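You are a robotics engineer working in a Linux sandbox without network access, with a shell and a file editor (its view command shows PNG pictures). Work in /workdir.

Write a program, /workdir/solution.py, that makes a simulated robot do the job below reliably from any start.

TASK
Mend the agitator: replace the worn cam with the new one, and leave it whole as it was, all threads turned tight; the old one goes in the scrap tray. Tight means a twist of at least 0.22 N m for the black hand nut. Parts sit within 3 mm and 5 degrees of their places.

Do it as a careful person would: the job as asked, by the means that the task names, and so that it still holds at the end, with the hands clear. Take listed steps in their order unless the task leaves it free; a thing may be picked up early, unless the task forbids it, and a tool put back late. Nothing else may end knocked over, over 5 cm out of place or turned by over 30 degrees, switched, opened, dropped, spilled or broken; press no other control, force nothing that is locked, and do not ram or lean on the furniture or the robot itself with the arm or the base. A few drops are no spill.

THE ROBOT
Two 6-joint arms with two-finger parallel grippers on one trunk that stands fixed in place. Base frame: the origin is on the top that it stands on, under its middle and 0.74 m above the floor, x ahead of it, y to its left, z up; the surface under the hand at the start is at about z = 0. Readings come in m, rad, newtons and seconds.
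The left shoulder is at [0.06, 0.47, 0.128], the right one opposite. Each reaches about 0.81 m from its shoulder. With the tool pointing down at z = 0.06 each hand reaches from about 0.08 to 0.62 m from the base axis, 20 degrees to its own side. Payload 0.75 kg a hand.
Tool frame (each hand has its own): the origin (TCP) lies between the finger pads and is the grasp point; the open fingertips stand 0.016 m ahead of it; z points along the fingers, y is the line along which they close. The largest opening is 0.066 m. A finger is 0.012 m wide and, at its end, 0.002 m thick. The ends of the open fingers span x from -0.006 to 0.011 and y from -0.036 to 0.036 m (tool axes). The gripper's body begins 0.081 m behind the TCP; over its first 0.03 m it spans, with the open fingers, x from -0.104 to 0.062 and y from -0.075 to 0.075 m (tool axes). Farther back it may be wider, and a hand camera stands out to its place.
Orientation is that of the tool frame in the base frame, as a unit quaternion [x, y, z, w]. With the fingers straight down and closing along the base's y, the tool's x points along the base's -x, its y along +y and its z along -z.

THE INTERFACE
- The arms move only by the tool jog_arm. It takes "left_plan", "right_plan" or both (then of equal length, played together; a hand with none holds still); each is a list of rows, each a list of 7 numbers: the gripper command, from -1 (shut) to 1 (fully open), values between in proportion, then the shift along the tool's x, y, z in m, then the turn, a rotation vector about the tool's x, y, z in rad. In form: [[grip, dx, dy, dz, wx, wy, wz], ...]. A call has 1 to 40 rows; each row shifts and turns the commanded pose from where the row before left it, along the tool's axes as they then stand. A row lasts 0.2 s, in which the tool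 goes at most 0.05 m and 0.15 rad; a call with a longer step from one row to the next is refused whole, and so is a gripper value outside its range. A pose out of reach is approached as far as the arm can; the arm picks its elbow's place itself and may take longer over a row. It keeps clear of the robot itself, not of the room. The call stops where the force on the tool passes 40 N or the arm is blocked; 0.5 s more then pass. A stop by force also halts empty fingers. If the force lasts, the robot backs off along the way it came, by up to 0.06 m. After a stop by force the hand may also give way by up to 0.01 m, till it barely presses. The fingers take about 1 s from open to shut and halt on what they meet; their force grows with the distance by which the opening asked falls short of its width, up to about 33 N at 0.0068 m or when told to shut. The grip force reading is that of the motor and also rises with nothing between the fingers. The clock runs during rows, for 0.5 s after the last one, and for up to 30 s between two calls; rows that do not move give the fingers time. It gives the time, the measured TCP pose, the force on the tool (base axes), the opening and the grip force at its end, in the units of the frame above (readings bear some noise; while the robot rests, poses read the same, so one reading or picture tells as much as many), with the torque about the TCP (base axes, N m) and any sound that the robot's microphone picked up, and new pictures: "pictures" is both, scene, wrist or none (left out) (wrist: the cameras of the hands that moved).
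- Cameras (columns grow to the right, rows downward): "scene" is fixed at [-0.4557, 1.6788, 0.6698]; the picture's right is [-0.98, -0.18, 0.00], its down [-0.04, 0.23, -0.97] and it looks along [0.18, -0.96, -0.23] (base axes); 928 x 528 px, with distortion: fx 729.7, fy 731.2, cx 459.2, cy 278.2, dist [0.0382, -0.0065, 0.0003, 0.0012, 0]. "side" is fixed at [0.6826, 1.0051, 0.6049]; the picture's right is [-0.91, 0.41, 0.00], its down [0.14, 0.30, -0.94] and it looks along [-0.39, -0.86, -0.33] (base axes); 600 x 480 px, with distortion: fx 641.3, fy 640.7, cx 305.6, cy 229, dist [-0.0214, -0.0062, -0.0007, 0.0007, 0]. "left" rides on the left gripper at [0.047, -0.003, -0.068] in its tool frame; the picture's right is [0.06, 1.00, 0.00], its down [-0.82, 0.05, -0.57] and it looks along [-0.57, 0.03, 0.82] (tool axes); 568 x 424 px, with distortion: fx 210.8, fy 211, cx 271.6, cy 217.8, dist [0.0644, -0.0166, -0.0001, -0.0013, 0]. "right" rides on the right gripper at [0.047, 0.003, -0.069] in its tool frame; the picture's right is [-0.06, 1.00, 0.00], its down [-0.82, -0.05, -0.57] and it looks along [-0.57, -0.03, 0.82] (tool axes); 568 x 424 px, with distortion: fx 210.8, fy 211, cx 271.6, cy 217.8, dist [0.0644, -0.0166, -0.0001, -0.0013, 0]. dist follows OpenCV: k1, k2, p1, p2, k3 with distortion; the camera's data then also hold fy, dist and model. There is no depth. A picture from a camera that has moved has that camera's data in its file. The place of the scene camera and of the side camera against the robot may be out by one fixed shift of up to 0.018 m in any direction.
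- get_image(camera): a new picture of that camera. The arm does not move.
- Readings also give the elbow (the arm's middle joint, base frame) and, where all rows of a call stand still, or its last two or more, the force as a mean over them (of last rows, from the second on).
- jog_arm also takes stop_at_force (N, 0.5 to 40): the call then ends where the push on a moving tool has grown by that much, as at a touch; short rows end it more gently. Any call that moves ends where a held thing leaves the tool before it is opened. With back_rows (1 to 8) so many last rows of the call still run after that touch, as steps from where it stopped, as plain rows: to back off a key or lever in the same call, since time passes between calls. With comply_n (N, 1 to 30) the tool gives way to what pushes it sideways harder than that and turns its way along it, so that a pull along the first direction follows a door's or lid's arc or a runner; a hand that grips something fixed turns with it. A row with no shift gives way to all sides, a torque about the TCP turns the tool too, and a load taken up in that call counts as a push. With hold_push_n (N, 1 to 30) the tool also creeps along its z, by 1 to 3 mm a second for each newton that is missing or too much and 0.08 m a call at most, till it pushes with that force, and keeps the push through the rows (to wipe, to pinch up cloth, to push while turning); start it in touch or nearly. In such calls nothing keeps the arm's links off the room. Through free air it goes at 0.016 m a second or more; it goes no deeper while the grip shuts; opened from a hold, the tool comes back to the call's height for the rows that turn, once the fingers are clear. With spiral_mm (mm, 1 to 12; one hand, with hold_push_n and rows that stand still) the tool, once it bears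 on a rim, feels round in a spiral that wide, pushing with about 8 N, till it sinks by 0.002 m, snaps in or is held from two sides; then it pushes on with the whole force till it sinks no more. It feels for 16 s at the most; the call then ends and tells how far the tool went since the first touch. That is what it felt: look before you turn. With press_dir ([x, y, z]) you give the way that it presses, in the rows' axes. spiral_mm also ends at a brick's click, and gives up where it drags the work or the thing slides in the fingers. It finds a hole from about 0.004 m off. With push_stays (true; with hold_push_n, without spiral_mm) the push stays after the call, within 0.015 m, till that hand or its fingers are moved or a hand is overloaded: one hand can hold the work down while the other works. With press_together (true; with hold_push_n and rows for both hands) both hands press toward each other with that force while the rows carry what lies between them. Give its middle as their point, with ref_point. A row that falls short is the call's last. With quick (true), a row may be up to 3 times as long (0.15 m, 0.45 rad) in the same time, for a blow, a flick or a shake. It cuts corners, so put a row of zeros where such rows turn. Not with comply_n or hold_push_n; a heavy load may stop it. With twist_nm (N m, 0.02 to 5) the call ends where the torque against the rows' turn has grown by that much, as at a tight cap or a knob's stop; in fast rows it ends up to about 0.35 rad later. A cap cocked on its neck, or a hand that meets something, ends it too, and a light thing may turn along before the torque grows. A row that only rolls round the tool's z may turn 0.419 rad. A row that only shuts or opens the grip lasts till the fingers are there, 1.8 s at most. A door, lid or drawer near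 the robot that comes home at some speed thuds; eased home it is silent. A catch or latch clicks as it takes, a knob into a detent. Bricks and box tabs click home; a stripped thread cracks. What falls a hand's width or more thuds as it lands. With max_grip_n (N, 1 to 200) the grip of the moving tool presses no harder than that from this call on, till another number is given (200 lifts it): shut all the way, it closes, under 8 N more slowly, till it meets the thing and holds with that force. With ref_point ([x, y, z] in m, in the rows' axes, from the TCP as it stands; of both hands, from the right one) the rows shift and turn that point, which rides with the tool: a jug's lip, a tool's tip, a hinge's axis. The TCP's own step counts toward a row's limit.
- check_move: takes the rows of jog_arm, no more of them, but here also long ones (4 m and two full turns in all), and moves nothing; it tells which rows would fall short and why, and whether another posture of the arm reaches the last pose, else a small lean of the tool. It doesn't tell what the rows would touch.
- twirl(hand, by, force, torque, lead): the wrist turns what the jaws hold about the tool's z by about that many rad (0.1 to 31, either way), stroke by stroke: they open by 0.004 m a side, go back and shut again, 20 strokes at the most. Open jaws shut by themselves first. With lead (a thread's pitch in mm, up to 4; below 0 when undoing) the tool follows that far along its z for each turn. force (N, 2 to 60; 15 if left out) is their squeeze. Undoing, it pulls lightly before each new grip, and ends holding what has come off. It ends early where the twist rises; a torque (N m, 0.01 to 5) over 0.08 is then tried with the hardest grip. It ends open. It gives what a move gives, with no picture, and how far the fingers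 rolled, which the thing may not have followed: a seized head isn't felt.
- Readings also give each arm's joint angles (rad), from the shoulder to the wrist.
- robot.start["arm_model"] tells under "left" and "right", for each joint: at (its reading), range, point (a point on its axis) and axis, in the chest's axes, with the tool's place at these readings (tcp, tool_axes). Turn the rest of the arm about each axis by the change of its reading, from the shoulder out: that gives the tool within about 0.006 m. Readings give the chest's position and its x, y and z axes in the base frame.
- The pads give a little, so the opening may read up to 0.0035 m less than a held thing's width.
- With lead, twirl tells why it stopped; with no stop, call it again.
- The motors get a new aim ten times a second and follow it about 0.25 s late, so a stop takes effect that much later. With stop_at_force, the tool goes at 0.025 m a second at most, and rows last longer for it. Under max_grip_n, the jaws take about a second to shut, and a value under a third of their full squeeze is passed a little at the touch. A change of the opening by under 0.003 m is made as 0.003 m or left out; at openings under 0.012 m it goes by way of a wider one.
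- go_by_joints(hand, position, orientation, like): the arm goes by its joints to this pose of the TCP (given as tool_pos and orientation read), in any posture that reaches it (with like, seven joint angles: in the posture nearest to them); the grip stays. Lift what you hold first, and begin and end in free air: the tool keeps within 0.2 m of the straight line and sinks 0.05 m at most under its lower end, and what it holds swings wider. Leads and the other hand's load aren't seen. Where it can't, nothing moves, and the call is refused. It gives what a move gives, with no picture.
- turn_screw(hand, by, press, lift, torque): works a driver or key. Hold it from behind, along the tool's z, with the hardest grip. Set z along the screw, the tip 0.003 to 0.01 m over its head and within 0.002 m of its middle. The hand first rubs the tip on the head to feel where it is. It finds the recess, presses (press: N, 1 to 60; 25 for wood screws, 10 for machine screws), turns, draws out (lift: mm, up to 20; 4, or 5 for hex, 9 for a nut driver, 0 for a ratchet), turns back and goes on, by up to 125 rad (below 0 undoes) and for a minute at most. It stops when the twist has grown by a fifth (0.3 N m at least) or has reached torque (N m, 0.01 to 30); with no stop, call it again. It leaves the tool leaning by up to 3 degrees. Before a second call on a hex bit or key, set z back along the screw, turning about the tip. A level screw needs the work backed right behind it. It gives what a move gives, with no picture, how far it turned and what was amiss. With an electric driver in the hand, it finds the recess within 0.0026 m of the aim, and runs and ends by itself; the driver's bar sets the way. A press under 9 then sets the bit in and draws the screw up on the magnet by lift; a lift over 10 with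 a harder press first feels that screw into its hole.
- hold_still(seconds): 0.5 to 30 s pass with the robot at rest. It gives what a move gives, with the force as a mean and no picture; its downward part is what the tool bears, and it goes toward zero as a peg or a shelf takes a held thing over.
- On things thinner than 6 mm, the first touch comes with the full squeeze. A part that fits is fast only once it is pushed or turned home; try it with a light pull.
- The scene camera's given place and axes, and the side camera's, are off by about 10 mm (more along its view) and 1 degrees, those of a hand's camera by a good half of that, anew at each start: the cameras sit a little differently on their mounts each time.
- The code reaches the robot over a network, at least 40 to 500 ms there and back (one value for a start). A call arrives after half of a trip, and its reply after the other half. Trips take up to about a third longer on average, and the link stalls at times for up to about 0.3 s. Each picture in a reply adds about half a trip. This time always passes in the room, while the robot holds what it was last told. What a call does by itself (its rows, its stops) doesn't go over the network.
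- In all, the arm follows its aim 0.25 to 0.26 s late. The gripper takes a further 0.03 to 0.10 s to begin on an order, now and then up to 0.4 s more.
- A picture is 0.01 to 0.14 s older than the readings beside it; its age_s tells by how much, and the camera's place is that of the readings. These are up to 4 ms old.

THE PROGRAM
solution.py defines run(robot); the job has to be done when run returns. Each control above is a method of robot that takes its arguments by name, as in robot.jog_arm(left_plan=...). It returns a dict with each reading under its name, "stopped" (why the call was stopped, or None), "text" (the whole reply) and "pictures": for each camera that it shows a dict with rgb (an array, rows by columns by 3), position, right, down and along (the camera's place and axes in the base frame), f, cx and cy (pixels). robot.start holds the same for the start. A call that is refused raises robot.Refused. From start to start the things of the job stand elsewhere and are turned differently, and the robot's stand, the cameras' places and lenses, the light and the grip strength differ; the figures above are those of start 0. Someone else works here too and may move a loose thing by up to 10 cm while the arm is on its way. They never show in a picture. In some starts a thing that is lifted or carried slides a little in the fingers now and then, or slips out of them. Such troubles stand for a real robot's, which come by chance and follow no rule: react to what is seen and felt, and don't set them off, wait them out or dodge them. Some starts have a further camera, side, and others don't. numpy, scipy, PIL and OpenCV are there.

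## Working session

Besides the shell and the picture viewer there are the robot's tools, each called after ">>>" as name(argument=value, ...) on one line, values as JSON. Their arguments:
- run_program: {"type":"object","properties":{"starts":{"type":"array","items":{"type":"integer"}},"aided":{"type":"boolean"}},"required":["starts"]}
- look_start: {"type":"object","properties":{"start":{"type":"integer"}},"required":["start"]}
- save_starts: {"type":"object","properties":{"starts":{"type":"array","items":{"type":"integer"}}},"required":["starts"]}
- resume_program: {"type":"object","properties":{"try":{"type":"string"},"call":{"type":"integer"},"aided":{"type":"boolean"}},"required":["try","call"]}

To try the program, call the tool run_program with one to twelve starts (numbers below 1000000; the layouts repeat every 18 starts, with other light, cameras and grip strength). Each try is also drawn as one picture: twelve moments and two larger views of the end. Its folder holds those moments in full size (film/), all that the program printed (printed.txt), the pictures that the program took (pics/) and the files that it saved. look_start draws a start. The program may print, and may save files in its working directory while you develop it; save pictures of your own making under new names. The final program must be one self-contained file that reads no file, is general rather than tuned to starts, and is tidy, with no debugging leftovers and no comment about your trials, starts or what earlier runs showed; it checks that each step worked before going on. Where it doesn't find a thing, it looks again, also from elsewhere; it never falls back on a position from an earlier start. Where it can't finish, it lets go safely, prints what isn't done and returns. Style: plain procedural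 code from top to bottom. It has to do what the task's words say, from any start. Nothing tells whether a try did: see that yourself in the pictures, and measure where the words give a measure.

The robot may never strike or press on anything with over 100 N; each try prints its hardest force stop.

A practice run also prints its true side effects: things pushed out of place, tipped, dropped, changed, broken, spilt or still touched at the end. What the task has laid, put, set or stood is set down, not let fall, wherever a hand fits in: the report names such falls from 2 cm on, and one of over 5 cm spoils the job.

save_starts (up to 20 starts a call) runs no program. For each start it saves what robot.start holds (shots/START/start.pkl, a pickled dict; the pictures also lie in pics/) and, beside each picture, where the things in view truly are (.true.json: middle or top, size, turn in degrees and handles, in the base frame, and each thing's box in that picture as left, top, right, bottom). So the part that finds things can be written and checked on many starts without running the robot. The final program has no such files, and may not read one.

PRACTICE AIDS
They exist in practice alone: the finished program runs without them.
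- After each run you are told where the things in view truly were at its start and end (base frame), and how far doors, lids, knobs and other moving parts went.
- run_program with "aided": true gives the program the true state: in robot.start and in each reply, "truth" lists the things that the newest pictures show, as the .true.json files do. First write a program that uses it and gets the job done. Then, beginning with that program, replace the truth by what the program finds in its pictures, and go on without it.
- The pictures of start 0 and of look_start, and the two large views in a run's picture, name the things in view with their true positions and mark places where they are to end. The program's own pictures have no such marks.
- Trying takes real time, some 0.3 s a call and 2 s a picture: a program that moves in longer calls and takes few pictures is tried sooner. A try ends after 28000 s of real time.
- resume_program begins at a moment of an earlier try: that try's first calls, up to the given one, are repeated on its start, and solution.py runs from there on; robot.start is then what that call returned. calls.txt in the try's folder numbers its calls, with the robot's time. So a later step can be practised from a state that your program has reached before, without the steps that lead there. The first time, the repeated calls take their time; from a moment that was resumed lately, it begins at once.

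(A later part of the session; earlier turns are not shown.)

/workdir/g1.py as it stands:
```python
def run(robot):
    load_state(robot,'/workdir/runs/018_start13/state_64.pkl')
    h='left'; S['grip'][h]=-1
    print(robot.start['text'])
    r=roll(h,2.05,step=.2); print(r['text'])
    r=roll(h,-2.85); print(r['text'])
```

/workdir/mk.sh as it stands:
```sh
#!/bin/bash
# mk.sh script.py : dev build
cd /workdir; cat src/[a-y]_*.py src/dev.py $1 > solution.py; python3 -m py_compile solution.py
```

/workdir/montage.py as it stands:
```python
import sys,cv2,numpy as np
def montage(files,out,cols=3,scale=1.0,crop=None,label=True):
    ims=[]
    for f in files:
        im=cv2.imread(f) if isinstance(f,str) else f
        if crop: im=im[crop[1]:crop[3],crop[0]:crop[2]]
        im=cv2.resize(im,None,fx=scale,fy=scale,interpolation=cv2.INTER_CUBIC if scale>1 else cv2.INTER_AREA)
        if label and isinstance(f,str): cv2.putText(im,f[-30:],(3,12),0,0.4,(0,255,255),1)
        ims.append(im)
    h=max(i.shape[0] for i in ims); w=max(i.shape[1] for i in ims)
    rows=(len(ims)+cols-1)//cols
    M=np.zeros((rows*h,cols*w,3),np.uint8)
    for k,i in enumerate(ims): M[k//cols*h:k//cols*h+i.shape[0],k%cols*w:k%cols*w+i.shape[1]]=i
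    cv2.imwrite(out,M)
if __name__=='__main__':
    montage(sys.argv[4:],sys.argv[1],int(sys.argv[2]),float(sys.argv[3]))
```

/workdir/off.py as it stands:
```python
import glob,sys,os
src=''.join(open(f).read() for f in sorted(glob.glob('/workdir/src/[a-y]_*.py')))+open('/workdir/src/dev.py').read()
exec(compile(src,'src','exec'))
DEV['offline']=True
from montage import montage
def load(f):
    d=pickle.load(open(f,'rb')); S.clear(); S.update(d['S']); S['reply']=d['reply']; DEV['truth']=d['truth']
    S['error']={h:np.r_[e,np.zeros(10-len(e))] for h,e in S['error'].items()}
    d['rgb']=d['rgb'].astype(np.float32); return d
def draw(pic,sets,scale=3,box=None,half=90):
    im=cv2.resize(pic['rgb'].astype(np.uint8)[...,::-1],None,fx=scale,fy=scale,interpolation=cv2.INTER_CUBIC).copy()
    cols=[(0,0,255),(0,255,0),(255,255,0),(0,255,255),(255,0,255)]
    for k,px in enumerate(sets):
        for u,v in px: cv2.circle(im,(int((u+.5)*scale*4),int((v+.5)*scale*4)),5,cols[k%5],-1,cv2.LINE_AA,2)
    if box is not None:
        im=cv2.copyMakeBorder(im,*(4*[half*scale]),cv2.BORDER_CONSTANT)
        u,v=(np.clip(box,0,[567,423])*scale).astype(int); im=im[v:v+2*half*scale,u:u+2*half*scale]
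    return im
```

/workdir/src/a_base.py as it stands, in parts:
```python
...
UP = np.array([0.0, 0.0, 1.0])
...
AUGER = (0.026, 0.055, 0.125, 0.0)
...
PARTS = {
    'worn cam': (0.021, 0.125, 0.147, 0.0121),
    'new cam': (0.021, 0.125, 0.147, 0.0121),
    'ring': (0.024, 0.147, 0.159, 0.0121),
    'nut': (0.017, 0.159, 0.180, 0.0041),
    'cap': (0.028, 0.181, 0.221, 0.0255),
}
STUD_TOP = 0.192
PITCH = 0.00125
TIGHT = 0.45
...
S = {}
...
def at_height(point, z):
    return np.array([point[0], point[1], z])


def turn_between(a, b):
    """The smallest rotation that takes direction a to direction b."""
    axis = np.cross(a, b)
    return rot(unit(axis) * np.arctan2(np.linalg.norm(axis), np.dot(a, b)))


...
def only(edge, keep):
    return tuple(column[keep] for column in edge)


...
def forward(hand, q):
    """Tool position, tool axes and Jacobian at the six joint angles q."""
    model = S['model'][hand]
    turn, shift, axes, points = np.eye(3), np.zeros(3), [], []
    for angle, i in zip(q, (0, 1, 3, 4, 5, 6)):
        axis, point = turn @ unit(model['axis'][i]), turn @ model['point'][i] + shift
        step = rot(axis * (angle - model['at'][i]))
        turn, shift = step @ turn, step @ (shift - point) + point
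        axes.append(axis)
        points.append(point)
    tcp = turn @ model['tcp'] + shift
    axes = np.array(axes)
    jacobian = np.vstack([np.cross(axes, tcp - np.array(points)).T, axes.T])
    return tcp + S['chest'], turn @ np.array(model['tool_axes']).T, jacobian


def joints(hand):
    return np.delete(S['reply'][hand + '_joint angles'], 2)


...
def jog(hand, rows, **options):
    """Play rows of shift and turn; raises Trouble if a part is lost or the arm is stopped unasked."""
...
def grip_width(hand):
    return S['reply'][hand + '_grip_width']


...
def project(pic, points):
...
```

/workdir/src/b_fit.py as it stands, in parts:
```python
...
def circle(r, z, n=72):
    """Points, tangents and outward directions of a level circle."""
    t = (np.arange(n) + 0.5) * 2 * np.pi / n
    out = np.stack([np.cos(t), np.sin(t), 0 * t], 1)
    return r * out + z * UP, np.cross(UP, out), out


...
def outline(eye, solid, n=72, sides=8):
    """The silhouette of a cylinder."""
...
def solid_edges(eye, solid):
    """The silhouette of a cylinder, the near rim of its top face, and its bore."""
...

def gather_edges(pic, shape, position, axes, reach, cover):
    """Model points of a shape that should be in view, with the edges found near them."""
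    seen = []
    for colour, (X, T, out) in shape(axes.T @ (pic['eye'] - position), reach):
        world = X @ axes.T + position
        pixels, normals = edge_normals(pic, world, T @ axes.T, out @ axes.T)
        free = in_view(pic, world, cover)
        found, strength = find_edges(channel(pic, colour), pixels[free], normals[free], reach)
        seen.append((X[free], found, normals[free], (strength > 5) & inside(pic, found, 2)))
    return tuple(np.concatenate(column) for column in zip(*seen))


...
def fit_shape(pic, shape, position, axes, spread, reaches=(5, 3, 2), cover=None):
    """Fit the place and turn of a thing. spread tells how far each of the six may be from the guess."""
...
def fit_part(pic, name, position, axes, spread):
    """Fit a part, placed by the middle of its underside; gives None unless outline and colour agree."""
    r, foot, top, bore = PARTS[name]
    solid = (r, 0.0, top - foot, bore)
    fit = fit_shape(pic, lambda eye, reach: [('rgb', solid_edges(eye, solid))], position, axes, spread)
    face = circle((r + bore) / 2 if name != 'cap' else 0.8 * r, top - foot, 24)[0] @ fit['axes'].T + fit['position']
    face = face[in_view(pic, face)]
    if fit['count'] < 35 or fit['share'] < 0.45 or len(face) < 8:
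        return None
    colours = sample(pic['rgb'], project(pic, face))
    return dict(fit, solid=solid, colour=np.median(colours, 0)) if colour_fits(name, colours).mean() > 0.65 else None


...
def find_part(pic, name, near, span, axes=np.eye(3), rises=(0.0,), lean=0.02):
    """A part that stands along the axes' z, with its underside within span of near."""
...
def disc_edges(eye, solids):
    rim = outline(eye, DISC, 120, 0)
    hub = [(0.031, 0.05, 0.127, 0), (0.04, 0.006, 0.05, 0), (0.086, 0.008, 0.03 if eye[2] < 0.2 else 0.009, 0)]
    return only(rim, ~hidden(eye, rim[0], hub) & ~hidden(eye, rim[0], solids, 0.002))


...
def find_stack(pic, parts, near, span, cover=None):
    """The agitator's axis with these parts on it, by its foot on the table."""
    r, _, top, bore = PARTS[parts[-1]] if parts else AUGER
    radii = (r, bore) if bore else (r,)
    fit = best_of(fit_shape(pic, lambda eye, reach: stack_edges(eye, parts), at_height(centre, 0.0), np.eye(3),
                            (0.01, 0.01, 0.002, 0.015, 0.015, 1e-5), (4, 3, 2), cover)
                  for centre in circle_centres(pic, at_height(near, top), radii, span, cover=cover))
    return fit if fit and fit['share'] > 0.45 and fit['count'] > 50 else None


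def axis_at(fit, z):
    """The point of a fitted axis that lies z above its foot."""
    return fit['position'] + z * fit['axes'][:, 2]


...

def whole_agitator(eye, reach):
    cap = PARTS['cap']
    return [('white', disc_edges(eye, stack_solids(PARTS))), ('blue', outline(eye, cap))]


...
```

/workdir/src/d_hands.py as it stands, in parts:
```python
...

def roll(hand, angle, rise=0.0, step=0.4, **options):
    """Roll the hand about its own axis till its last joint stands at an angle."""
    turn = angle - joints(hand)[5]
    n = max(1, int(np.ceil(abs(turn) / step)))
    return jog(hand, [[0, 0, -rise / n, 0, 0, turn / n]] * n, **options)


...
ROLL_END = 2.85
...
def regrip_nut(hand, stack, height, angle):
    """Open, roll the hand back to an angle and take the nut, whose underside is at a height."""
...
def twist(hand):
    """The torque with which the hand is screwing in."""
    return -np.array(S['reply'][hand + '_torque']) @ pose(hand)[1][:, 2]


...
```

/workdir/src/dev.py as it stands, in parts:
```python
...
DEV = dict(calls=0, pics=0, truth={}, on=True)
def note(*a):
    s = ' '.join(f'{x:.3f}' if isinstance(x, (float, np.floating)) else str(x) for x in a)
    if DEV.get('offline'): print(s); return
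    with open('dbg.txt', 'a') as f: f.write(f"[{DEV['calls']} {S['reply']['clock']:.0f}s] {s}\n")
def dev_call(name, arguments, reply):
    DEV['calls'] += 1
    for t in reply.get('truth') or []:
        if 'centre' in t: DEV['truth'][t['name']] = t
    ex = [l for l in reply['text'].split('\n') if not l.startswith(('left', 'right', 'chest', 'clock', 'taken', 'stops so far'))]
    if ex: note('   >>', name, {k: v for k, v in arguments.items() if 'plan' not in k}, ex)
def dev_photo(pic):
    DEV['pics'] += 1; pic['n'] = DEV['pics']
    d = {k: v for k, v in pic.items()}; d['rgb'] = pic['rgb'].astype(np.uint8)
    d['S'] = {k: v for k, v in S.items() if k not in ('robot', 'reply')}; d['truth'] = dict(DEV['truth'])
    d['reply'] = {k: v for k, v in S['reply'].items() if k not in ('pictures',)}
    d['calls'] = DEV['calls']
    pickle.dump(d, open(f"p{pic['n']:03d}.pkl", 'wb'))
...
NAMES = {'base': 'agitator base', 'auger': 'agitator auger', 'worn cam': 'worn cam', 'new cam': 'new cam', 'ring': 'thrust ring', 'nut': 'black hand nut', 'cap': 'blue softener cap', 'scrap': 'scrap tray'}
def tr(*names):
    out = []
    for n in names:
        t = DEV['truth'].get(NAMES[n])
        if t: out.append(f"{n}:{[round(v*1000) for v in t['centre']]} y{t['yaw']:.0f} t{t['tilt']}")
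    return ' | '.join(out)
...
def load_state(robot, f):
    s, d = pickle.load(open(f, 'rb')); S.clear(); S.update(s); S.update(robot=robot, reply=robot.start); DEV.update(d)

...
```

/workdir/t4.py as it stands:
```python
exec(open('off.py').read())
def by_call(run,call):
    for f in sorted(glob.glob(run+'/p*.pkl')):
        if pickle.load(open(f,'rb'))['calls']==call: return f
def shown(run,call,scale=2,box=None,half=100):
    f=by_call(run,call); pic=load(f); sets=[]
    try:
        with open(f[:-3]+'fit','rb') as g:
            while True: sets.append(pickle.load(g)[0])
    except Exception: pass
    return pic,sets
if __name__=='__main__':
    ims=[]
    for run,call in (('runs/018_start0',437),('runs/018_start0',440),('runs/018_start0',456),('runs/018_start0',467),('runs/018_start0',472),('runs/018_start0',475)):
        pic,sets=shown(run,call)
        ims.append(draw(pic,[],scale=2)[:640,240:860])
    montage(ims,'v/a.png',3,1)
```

View /workdir/v/a.png

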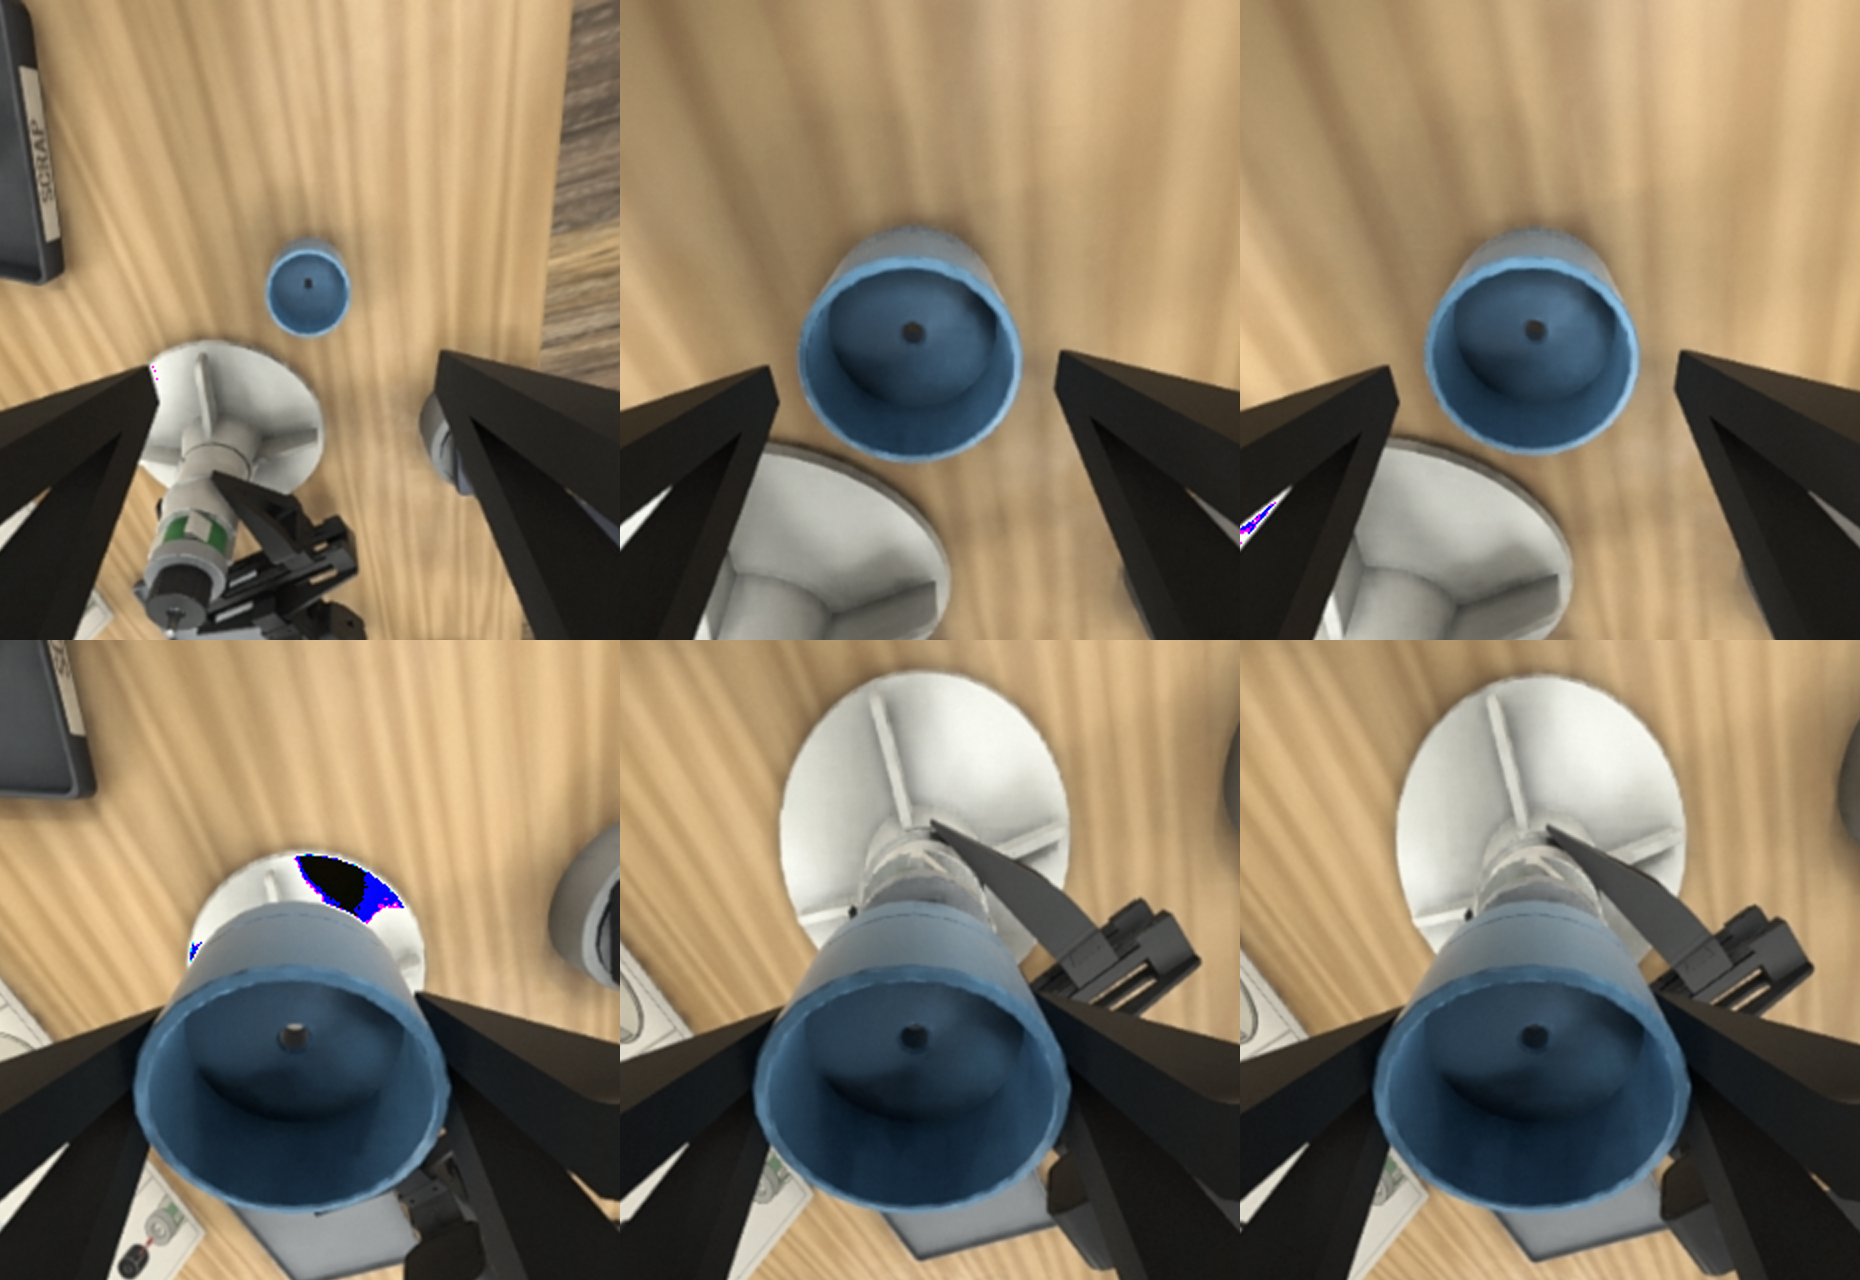

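```bash
cd /workdir && python3 - <<'EOF'
s=open('src/dev.py').read()
s=s.replace("if not l.startswith(('left', 'right', 'chest', 'clock', 'taken', 'stops so far'))]","if not l.startswith(('left_', 'right_', 'left joints', 'right joints', 'chest', 'clock', 'taken', 'stops so far'))]")
s=s.replace("d['rgb'] = pic['rgb'].astype(np.uint8)","d['rgb'] = pic['rgb'].astype(np.float16)")
open('src/dev.py','w').write(s)
s=open('off.py').read()
s=s.replace("pic['rgb'].astype(np.uint8)","np.clip(pic['rgb'],0,255).astype(np.uint8)")
open('off.py','w').write(s)
s=open('src/d_hands.py').read()
s=s.replace('''def roll(hand, angle, rise=0.0, step=0.4, **options):
    """Roll the hand about its own axis till its last joint stands at an angle."""
    turn = angle - joints(hand)[5]
''','''def rolled(hand):
    """How far the hand is rolled about its own z; the two arms count this joint opposite ways."""
    q = joints(hand)
    _, R, J = forward(hand, q)
    return q[5] * np.sign(J[3:, 5] @ R[:, 2])


def roll(hand, angle, rise=0.0, step=0.4, **options):
    turn = angle - rolled(hand)
''')
s=s.replace("joints(hand)[5]","rolled(hand)")
open('src/d_hands.py','w').write(s)
EOF
cat > g2.py <<'EOF'
def run(robot):
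    load_state(robot,'/workdir/runs/018_start5/state_347.pkl')
    h='right'; S['grip'][h]=-1; stack=S['stack'][h]
    regrip_nut(h,stack,0.1597,-ROLL_END)
    roll(h,-0.3)
    for k in range(45):
        r=jog(h,[[0,0,0,0,0,0.06]]); note(k,rolled(h),twist(h),grip_width(h)*1e3,tr('nut','ring','base','auger'))
        if 'crack' in r['text']: break
EOF
./mk.sh g2.py
```

```text
(no output)
```

>>> resume_program(try="runs/018_start5", call=430, aided=true)

```text
start 5: the program crashed; ended at 675 s after 38 calls; force stops 0; side effects: agitator auger is still touched; picture: runs/020_start5/film.png
truly, at the start (base frame, m): agitator base middle [0.18, -0.115, 0.096], turned -80.0 degrees; agitator auger middle [0.18, -0.115, 0.09], turned -80.0 degrees; new cam middle [0.245, 0.235, 0.016], turned -90.0 degrees; thrust ring middle [0.18, -0.115, 0.153], turned -80.0 degrees; black hand nut middle [0.18, -0.115, 0.169], turned -80.0 degrees; blue softener cap middle [0.18, -0.115, 0.201], turned -80.0 degrees; worn cam middle [0.18, -0.115, 0.136], turned -80.0 degrees; scrap tray top [0.263, -0.328, 0.005], turned -93.0 degrees; scrap tray middle [0.263, -0.328, 0.015], turned -93.0 degrees; spares tray middle [0.265, 0.19, 0.007], turned -90.0 degrees; agitator leaflet middle [0.479, -0.036, 0.133], turned -95.0 degrees
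truly, at the end (base frame, m): agitator base middle [0.184, -0.118, 0.096], turned -78.0 degrees; agitator auger middle [0.185, -0.119, 0.09], turned -77.0 degrees; new cam middle [0.184, -0.118, 0.136], turned -127.0 degrees; thrust ring middle [0.184, -0.118, 0.153], turned -75.0 degrees; black hand nut middle [0.184, -0.118, 0.169], turned -141.0 degrees; blue softener cap middle [0.103, -0.254, 0.02], turned -71.0 degrees; worn cam middle [0.263, -0.328, 0.016], turned -113.0 degrees; scrap tray top [0.263, -0.328, 0.005], turned -93.0 degrees; scrap tray middle [0.263, -0.328, 0.015], turned -93.0 degrees; agitator leaflet middle [0.479, -0.036, 0.133], turned -95.0 degrees; spares tray middle [0.265, 0.19, 0.007], turned -90.0 degrees
Traceback (most recent call last):
  File "solution.py", line 1425, in run
    r=jog(h,[[0,0,0,0,0,0.06]]); note(k,rolled(h),twist(h),grip_width(h)*1e3,tr('nut','ring','base','auger'))
  File "solution.py", line 209, in jog
    raise Trouble(f"the {held['name']} slipped out of the fingers")
<run_path>.Trouble: the nut slipped out of the fingers
```

```bash
cd /workdir; cut -c1-200 runs/020_start5/dbg.txt
```

```text
[350 639s] shut right [ 179.75 -116.62  186.22] z [-1.17 -0.88] yaw -123.104 F [-0.1, -1.2, 0.4] Tz -0.070 w 31.700 32.900 nut:[181, -118, 170] y52 t0 | base:[181, -118, 96] y-79 t0
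[352 642s] 0 -0.251 0.115 31.700 nut:[181, -118, 169] y-95 t0 | ring:[181, -118, 153] y-75 t0 | base:[181, -118, 96] y-79 t0 | auger:[181, -119, 90] y-77 t0
[353 643s] 1 -0.192 0.095 31.700 nut:[181, -118, 169] y-99 t0 | ring:[181, -118, 153] y-75 t0 | base:[181, -118, 96] y-79 t0 | auger:[181, -119, 90] y-77 t0
[354 644s] 2 -0.136 0.102 31.700 nut:[181, -118, 169] y-102 t0 | ring:[181, -118, 153] y-75 t0 | base:[181, -118, 96] y-79 t0 | auger:[181, -119, 90] y-77 t0
[355 645s] 3 -0.077 0.135 31.700 nut:[181, -118, 169] y-105 t0 | ring:[181, -118, 153] y-75 t0 | base:[181, -118, 96] y-79 t0 | auger:[181, -119, 90] y-77 t0
[356 646s] 4 -0.014 0.115 31.700 nut:[181, -118, 169] y-109 t0 | ring:[181, -118, 153] y-75 t0 | base:[181, -118, 96] y-79 t0 | auger:[181, -119, 90] y-77 t0
[357 647s] 5 0.044 0.114 31.700 nut:[181, -118, 169] y-112 t0 | ring:[181, -118, 153] y-75 t0 | base:[181, -118, 96] y-79 t0 | auger:[181, -119, 90] y-77 t0
[358 648s] 6 0.105 0.115 31.700 nut:[181, -118, 169] y-115 t0 | ring:[181, -118, 153] y-75 t0 | base:[181, -118, 96] y-79 t0 | auger:[181, -119, 90] y-77 t0
[359 649s] 7 0.162 0.186 31.700 nut:[181, -118, 169] y-119 t0 | ring:[181, -118, 153] y-75 t0 | base:[181, -118, 96] y-79 t0 | auger:[181, -119, 90] y-77 t0
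[360 650s] 8 0.222 0.226 31.300 nut:[181, -118, 169] y-122 t0 | ring:[181, -118, 153] y-75 t0 | base:[181, -118, 96] y-79 t0 | auger:[181, -119, 90] y-77 t0
[361 651s] 9 0.278 0.344 31.300 nut:[181, -118, 169] y-125 t0 | ring:[181, -118, 153] y-75 t0 | base:[181, -118, 96] y-79 t0 | auger:[181, -119, 90] y-77 t0
[362 652s] 10 0.337 0.333 31.300 nut:[181, -118, 169] y-128 t0 | ring:[181, -118, 153] y-75 t0 | base:[181, -118, 96] y-79 t0 | auger:[181, -119, 90] y-77 t0
[363 653s] 11 0.393 0.492 31.300 nut:[181, -118, 169] y-131 t0 | ring:[181, -118, 153] y-75 t0 | base:[181, -118, 96] y-79 t0 | auger:[181, -119, 90] y-77 t0
[364 654s] 12 0.449 0.542 31.300 nut:[181, -118, 169] y-133 t0 | ring:[181, -118, 153] y-75 t0 | base:[181, -118, 96] y-79 t0 | auger:[181, -119, 90] y-77 t0
[365 655s] 13 0.506 0.642 31.300 nut:[181, -118, 169] y-135 t0 | ring:[181, -118, 153] y-75 t0 | base:[181, -118, 96] y-79 t0 | auger:[181, -119, 90] y-77 t0
[366 656s] 14 0.560 0.763 31.300 nut:[181, -118, 169] y-137 t0 | ring:[181, -118, 153] y-75 t0 | base:[181, -118, 96] y-79 t0 | auger:[181, -119, 90] y-77 t0
[367 657s] 15 0.620 0.790 31.700 nut:[181, -118, 169] y-139 t0 | ring:[181, -118, 153] y-75 t0 | base:[181, -118, 96] y-79 t0 | auger:[181, -119, 90] y-77 t0
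[368 658s] 16 0.681 0.793 31.700 nut:[181, -118, 169] y-140 t0 | ring:[181, -118, 153] y-75 t0 | base:[181, -118, 96] y-79 t0 | auger:[181, -119, 90] y-77 t0
[369 659s] 17 0.745 0.755 32.000 nut:[181, -118, 169] y-140 t0 | ring:[181, -118, 153] y-75 t0 | base:[181, -118, 96] y-79 t0 | auger:[181, -119, 90] y-77 t0
[370 660s] 18 0.805 0.729 32.400 nut:[181, -118, 169] y-140 t0 | ring:[181, -118, 153] y-75 t0 | base:[181, -118, 96] y-79 t0 | auger:[181, -119, 90] y-77 t0
[371 661s] 19 0.873 0.669 32.800 nut:[181, -118, 169] y-141 t0 | ring:[181, -118, 153] y-75 t0 | base:[181, -118, 96] y-79 t0 | auger:[181, -119, 90] y-77 t0
[372 662s] 20 0.939 0.430 32.400 nut:[181, -118, 169] y-141 t0 | ring:[181, -118, 153] y-75 t0 | base:[181, -118, 96] y-79 t0 | auger:[181, -119, 90] y-77 t0
[373 663s] 21 1.000 0.373 32.000 nut:[181, -118, 169] y-141 t0 | ring:[181, -118, 153] y-75 t0 | base:[181, -118, 96] y-79 t0 | auger:[181, -119, 90] y-77 t0
[374 664s] 22 1.044 0.707 31.700 nut:[181, -118, 169] y-141 t0 | ring:[181, -118, 153] y-75 t0 | base:[181, -118, 96] y-79 t0 | auger:[181, -119, 90] y-77 t0
[375 665s] 23 1.105 0.793 31.300 nut:[181, -118, 169] y-141 t0 | ring:[181, -118, 153] y-75 t0 | base:[181, -118, 96] y-79 t0 | auger:[182, -119, 90] y-77 t0
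[376 666s] 24 1.176 0.547 31.000 nut:[181, -118, 169] y-141 t0 | ring:[181, -118, 153] y-76 t0 | base:[181, -118, 96] y-79 t0 | auger:[182, -119, 90] y-77 t0
[377 666s] 25 1.246 0.311 30.600 nut:[181, -118, 169] y-141 t0 | ring:[181, -118, 153] y-76 t0 | base:[181, -118, 96] y-79 t0 | auger:[182, -119, 90] y-77 t0
[378 668s] 26 1.304 0.393 30.200 nut:[181, -118, 169] y-141 t0 | ring:[181, -118, 153] y-76 t0 | base:[181, -118, 96] y-79 t0 | auger:[182, -119, 90] y-77 t0
[379 668s] 27 1.375 -0.092 29.200 nut:[182, -118, 169] y-141 t0 | ring:[182, -118, 153] y-75 t0 | base:[182, -118, 96] y-79 t0 | auger:[182, -119, 90] y-77 t0
[380 670s] 28 1.428 -0.015 28.100 nut:[182, -118, 169] y-141 t0 | ring:[182, -118, 153] y-75 t0 | base:[182, -118, 96] y-79 t0 | auger:[183, -118, 90] y-77 t0
[381 670s] 29 1.489 0.088 27.400 nut:[183, -118, 169] y-141 t0 | ring:[183, -118, 153] y-75 t0 | base:[183, -118, 96] y-79 t0 | auger:[183, -118, 90] y-77 t0
[382 672s] 30 1.546 0.146 26.300 nut:[183, -118, 169] y-141 t0 | ring:[183, -118, 153] y-75 t0 | base:[183, -118, 96] y-79 t0 | auger:[183, -118, 90] y-77 t0
[383 672s] 31 1.607 0.377 25.900 nut:[183, -118, 169] y-141 t0 | ring:[183, -117, 153] y-75 t0 | base:[183, -118, 96] y-79 t0 | auger:[183, -118, 90] y-77 t0
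[384 674s] 32 1.662 0.248 25.600 nut:[183, -118, 169] y-141 t0 | ring:[183, -118, 153] y-75 t0 | base:[183, -118, 96] y-79 t0 | auger:[183, -118, 90] y-77 t0
[385 675s]    >> jog_arm {} ['stopped in row 1 (right hand): the held thing left the tool; the commanded pose is now the measured one']
```

```bash
cd /workdir
python3 - <<'EOF'
s=open('src/b_fit.py').read()
s=s.replace('''def gather_edges(pic''','''def part_edges(eye, name):
    """What shows of a part whose underside is at the origin; the cap is told by its colour and its hole."""
    r, foot, top, bore = PARTS[name]
    solid = (r, 0.0, top - foot, bore)
    if name != 'cap':
        return [('rgb', solid_edges(eye, solid))]
    hole = circle(*CAP_HOLE, 20)
    at_rim = hole[0] + (eye - hole[0]) * (top - foot - CAP_HOLE[1]) / max(eye[2] - CAP_HOLE[1], 1e-3)
    return [('blue', outline(eye, solid, 72, 8)), ('rgb', only(hole, np.hypot(*at_rim.T[:2]) < bore - 0.001))]


def gather_edges(pic''')
s=s.replace("fit = fit_shape(pic, lambda eye, reach: [('rgb', solid_edges(eye, solid))], position, axes, spread)","fit = fit_shape(pic, lambda eye: part_edges(eye, name), position, axes, spread)")
s=s.replace("shape(axes.T @ (pic['eye'] - position), reach)","shape(axes.T @ (pic['eye'] - position))")
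s=s.replace("lambda eye, reach: stack_edges","lambda eye: stack_edges").replace("def whole_agitator(eye, reach):","def whole_agitator(eye):")
s=s.replace('''def axis_at(fit, z):''','''def follow_foot(pic, stack, cover):
    """The agitator's axis moved to where its foot is now, for when a held part hides the rest."""
    fit = fit_shape(pic, lambda eye: [('white', disc_edges(eye, [AUGER]))], stack['position'], stack['axes'],
                    (0.01, 0.01, 1e-5, 1e-5, 1e-5, 1e-5), (8, 4, 2), cover)
    return fit if fit['share'] > 0.5 and fit['count'] > 25 else None


def axis_at(fit, z):''')
open('src/b_fit.py','w').write(s)
s=open('src/a_base.py').read()
s=s.replace("STUD_TOP = 0.192\n","CAP_HOLE = (0.0033, 0.012)\nSTUD_TOP = 0.192\n")
open('src/a_base.py','w').write(s)
EOF
cat > t5.py <<'EOF'
exec(open('t4.py').read().split("if __name__")[0])
ims=[]
def rep(tag,pic,f):
    if not f: print(tag,None); return
    X,found,n=f['edges']; r=((project(pic,X@f['axes'].T+f['position'])-found)*n).sum(1); h=np.hypot(X[:,0],X[:,1])<.01
    sc=np.linalg.norm(f['position']-pic['eye'])/pic['f']*1e3
    p,R=pic['tool']
    print(tag,f['position']*1e3,np.degrees(f['axes'][:2,2]),round(f['share'],2),f['count'],'hole res mm',np.round(np.mean(r[h])*sc,2) if h.any() else None,'tool',(f['position']-p)@R*1e3,np.degrees(f['axes'][:,2]@R)[:2])
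    ims.append(draw(pic,[project(pic,X@f['axes'].T+f['position']),found],scale=2,box=project(pic,axis_at(f,.025)),half=95))
for run,calls in (('runs/018_start0',(61,437,440,447,456)),('runs/018_start5',(64,450,454,465)),('runs/018_start13',(63,))):
    for c in calls:
        pic=load(by_call(run,c)); T=at_height(DEV['truth'][NAMES['cap']]['centre'],0)
        rep((run[-3:],c),pic,find_part(pic,'cap',T,.05))
for run,calls in (('runs/018_start0',(54,465,467,472,475,480)),('runs/018_start5',(57,474)),('runs/018_start13',(56,))):
    for c in calls:
        pic=load(by_call(run,c)); p,R=pic['tool']; held=S['held'][pic['hand']]
        f=find_part(pic,'cap',p+R@held['offset'],.012,turn_between(UP,R@held['up']),(-.006,0,.006),.1)
        rep((run[-3:],c,'held'),pic,f)
        if c in (467,472,475,480):
            if c==467: st=S['stack']['right']
            g=follow_foot(pic,st,f); print('    foot',st['position']*1e3,np.degrees(st['axes'][:2,2]),g and (g['position']*1e3,g['share'],g['count']),DEV['truth']['agitator base']['centre'])
montage(ims[::2],'v/a.png',5,1)
EOF
python3 t5.py
```

```text
('rt0', 61) [ 120.02 -145.96    0.12] [ 0.13 -0.18] 0.94 101 hole res mm -0.21 tool [ -7.7   -2.42 101.6 ] [-1.14  0.79]
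('rt0', 437) [ 119.78 -145.74   -0.84] [ 0.08 -0.07] 0.92 99 hole res mm 0.46 tool [-33.99   3.45 249.21] [-0.12 -0.59]
('rt0', 440) [ 120.48 -145.84    0.35] [ 0.07 -0.11] 0.91 98 hole res mm -0.16 tool [ 0.69 -1.28 64.5 ] [-0.05 -0.06]
('rt0', 447) [ 120.25 -145.98    0.85] [-0.09 -0.09] 0.89 96 hole res mm -0.1 tool [-1.05 -0.55 63.97] [0.21 0.04]
('rt0', 456) [ 120.16 -145.97    0.49] [ 0.05 -0.12] 0.91 98 hole res mm -0.1 tool [-0.51 -0.82 69.72] [ 0.14 -0.27]
('rt5', 64) [ 102.67 -253.88    0.53] [0.28 0.  ] 0.91 98 hole res mm 0.09 tool [-6.91  1.01 95.55] [ 2.46 -0.86]
('rt5', 450) [ 102.11 -253.05    0.68] [-0.18 -0.25] 0.88 95 hole res mm 0.6 tool [-30.05   1.93 253.51] [-0.43 -0.24]
('rt5', 454) [ 102.9  -253.78    0.81] [0.22 0.02] 0.88 95 hole res mm -0.13 tool [ 2.53 -0.87 65.27] [-0.38 -0.61]
('rt5', 465) [ 102.9  -253.74    0.64] [0.19 0.05] 0.9 97 hole res mm -0.2 tool [ 2.65 -1.03 63.39] [-0.02 -0.39]
('t13', 63) [107.93 142.54   0.95] [-0.29  0.39] 0.84 91 hole res mm -0.63 tool [-6.14  1.94 93.06] [ 0.85 -1.49]
('rt0', 54, 'held') [195.84 -99.2  196.1 ] [0.41 2.46] 0.7 60 hole res mm 0.18 tool [-3.58 -0.76 37.15] [-1.25  0.68]
('rt0', 465, 'held') [ 120.57 -151.41   59.52] [-0.38  0.52] 0.82 68 hole res mm 0.17 tool [-1.03 -0.25 27.23] [1.   0.52]
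('rt0', 467, 'held') [ 195.81 -104.07  210.31] [-0.79  0.08] 0.66 54 hole res mm -0.03 tool [-1.26 -0.45 27.36] [-0.09  1.06]
    foot [222.14 -29.52   0.07] [-0.03  0.03] (array([222.46, -29.82,   0.07]), np.float64(0.7090909090909091), 39) [0.221, -0.035, 0.096]
('rt0', 472, 'held') [225.1  -29.01 201.98] [-1.3  -0.94] 0.91 75 hole res mm 0.15 tool [-0.97 -0.24 27.11] [1.49 0.7 ]
    foot [222.14 -29.52   0.07] [-0.03  0.03] (array([222.02, -30.22,   0.07]), np.float64(0.9024390243902439), 74) [0.221, -0.035, 0.096]
('rt0', 475, 'held') [223.   -30.1  201.18] [-0.46 -1.26] 0.93 76 hole res mm 0.16 tool [-1.01 -0.08 27.12] [1.49 0.01]
    foot [222.14 -29.52   0.07] [-0.03  0.03] (array([222.09, -30.34,   0.07]), np.float64(0.9146341463414634), 75) [0.221, -0.035, 0.096]
('rt0', 480, 'held') [218.23 -40.06 203.22] [-3.08 -3.64] 0.82 68 hole res mm -0.44 tool [-1.21 -0.36 26.97] [2.17 0.84]
    foot [222.14 -29.52   0.07] [-0.03  0.03] (array([221.93, -30.73,   0.07]), np.float64(0.8536585365853658), 70) [0.221, -0.035, 0.096]
('rt5', 57, 'held') [ 154.27 -187.51  200.38] [0.43 0.74] 0.57 48 hole res mm 0.11 tool [-2.19  0.1  29.97] [-1.   -0.21]
('rt5', 474, 'held') [ 101.18 -259.14   64.46] [-0.38  1.66] 0.71 56 hole res mm -0.04 tool [ 4.43  0.24 20.02] [-0.8   0.48]
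('t13', 56, 'held') [240.44  97.48 196.99] [-1.31 -0.71] 0.71 60 hole res mm -0.05 tool [-1.98  0.59 29.68] [-1.18 -1.84]
```

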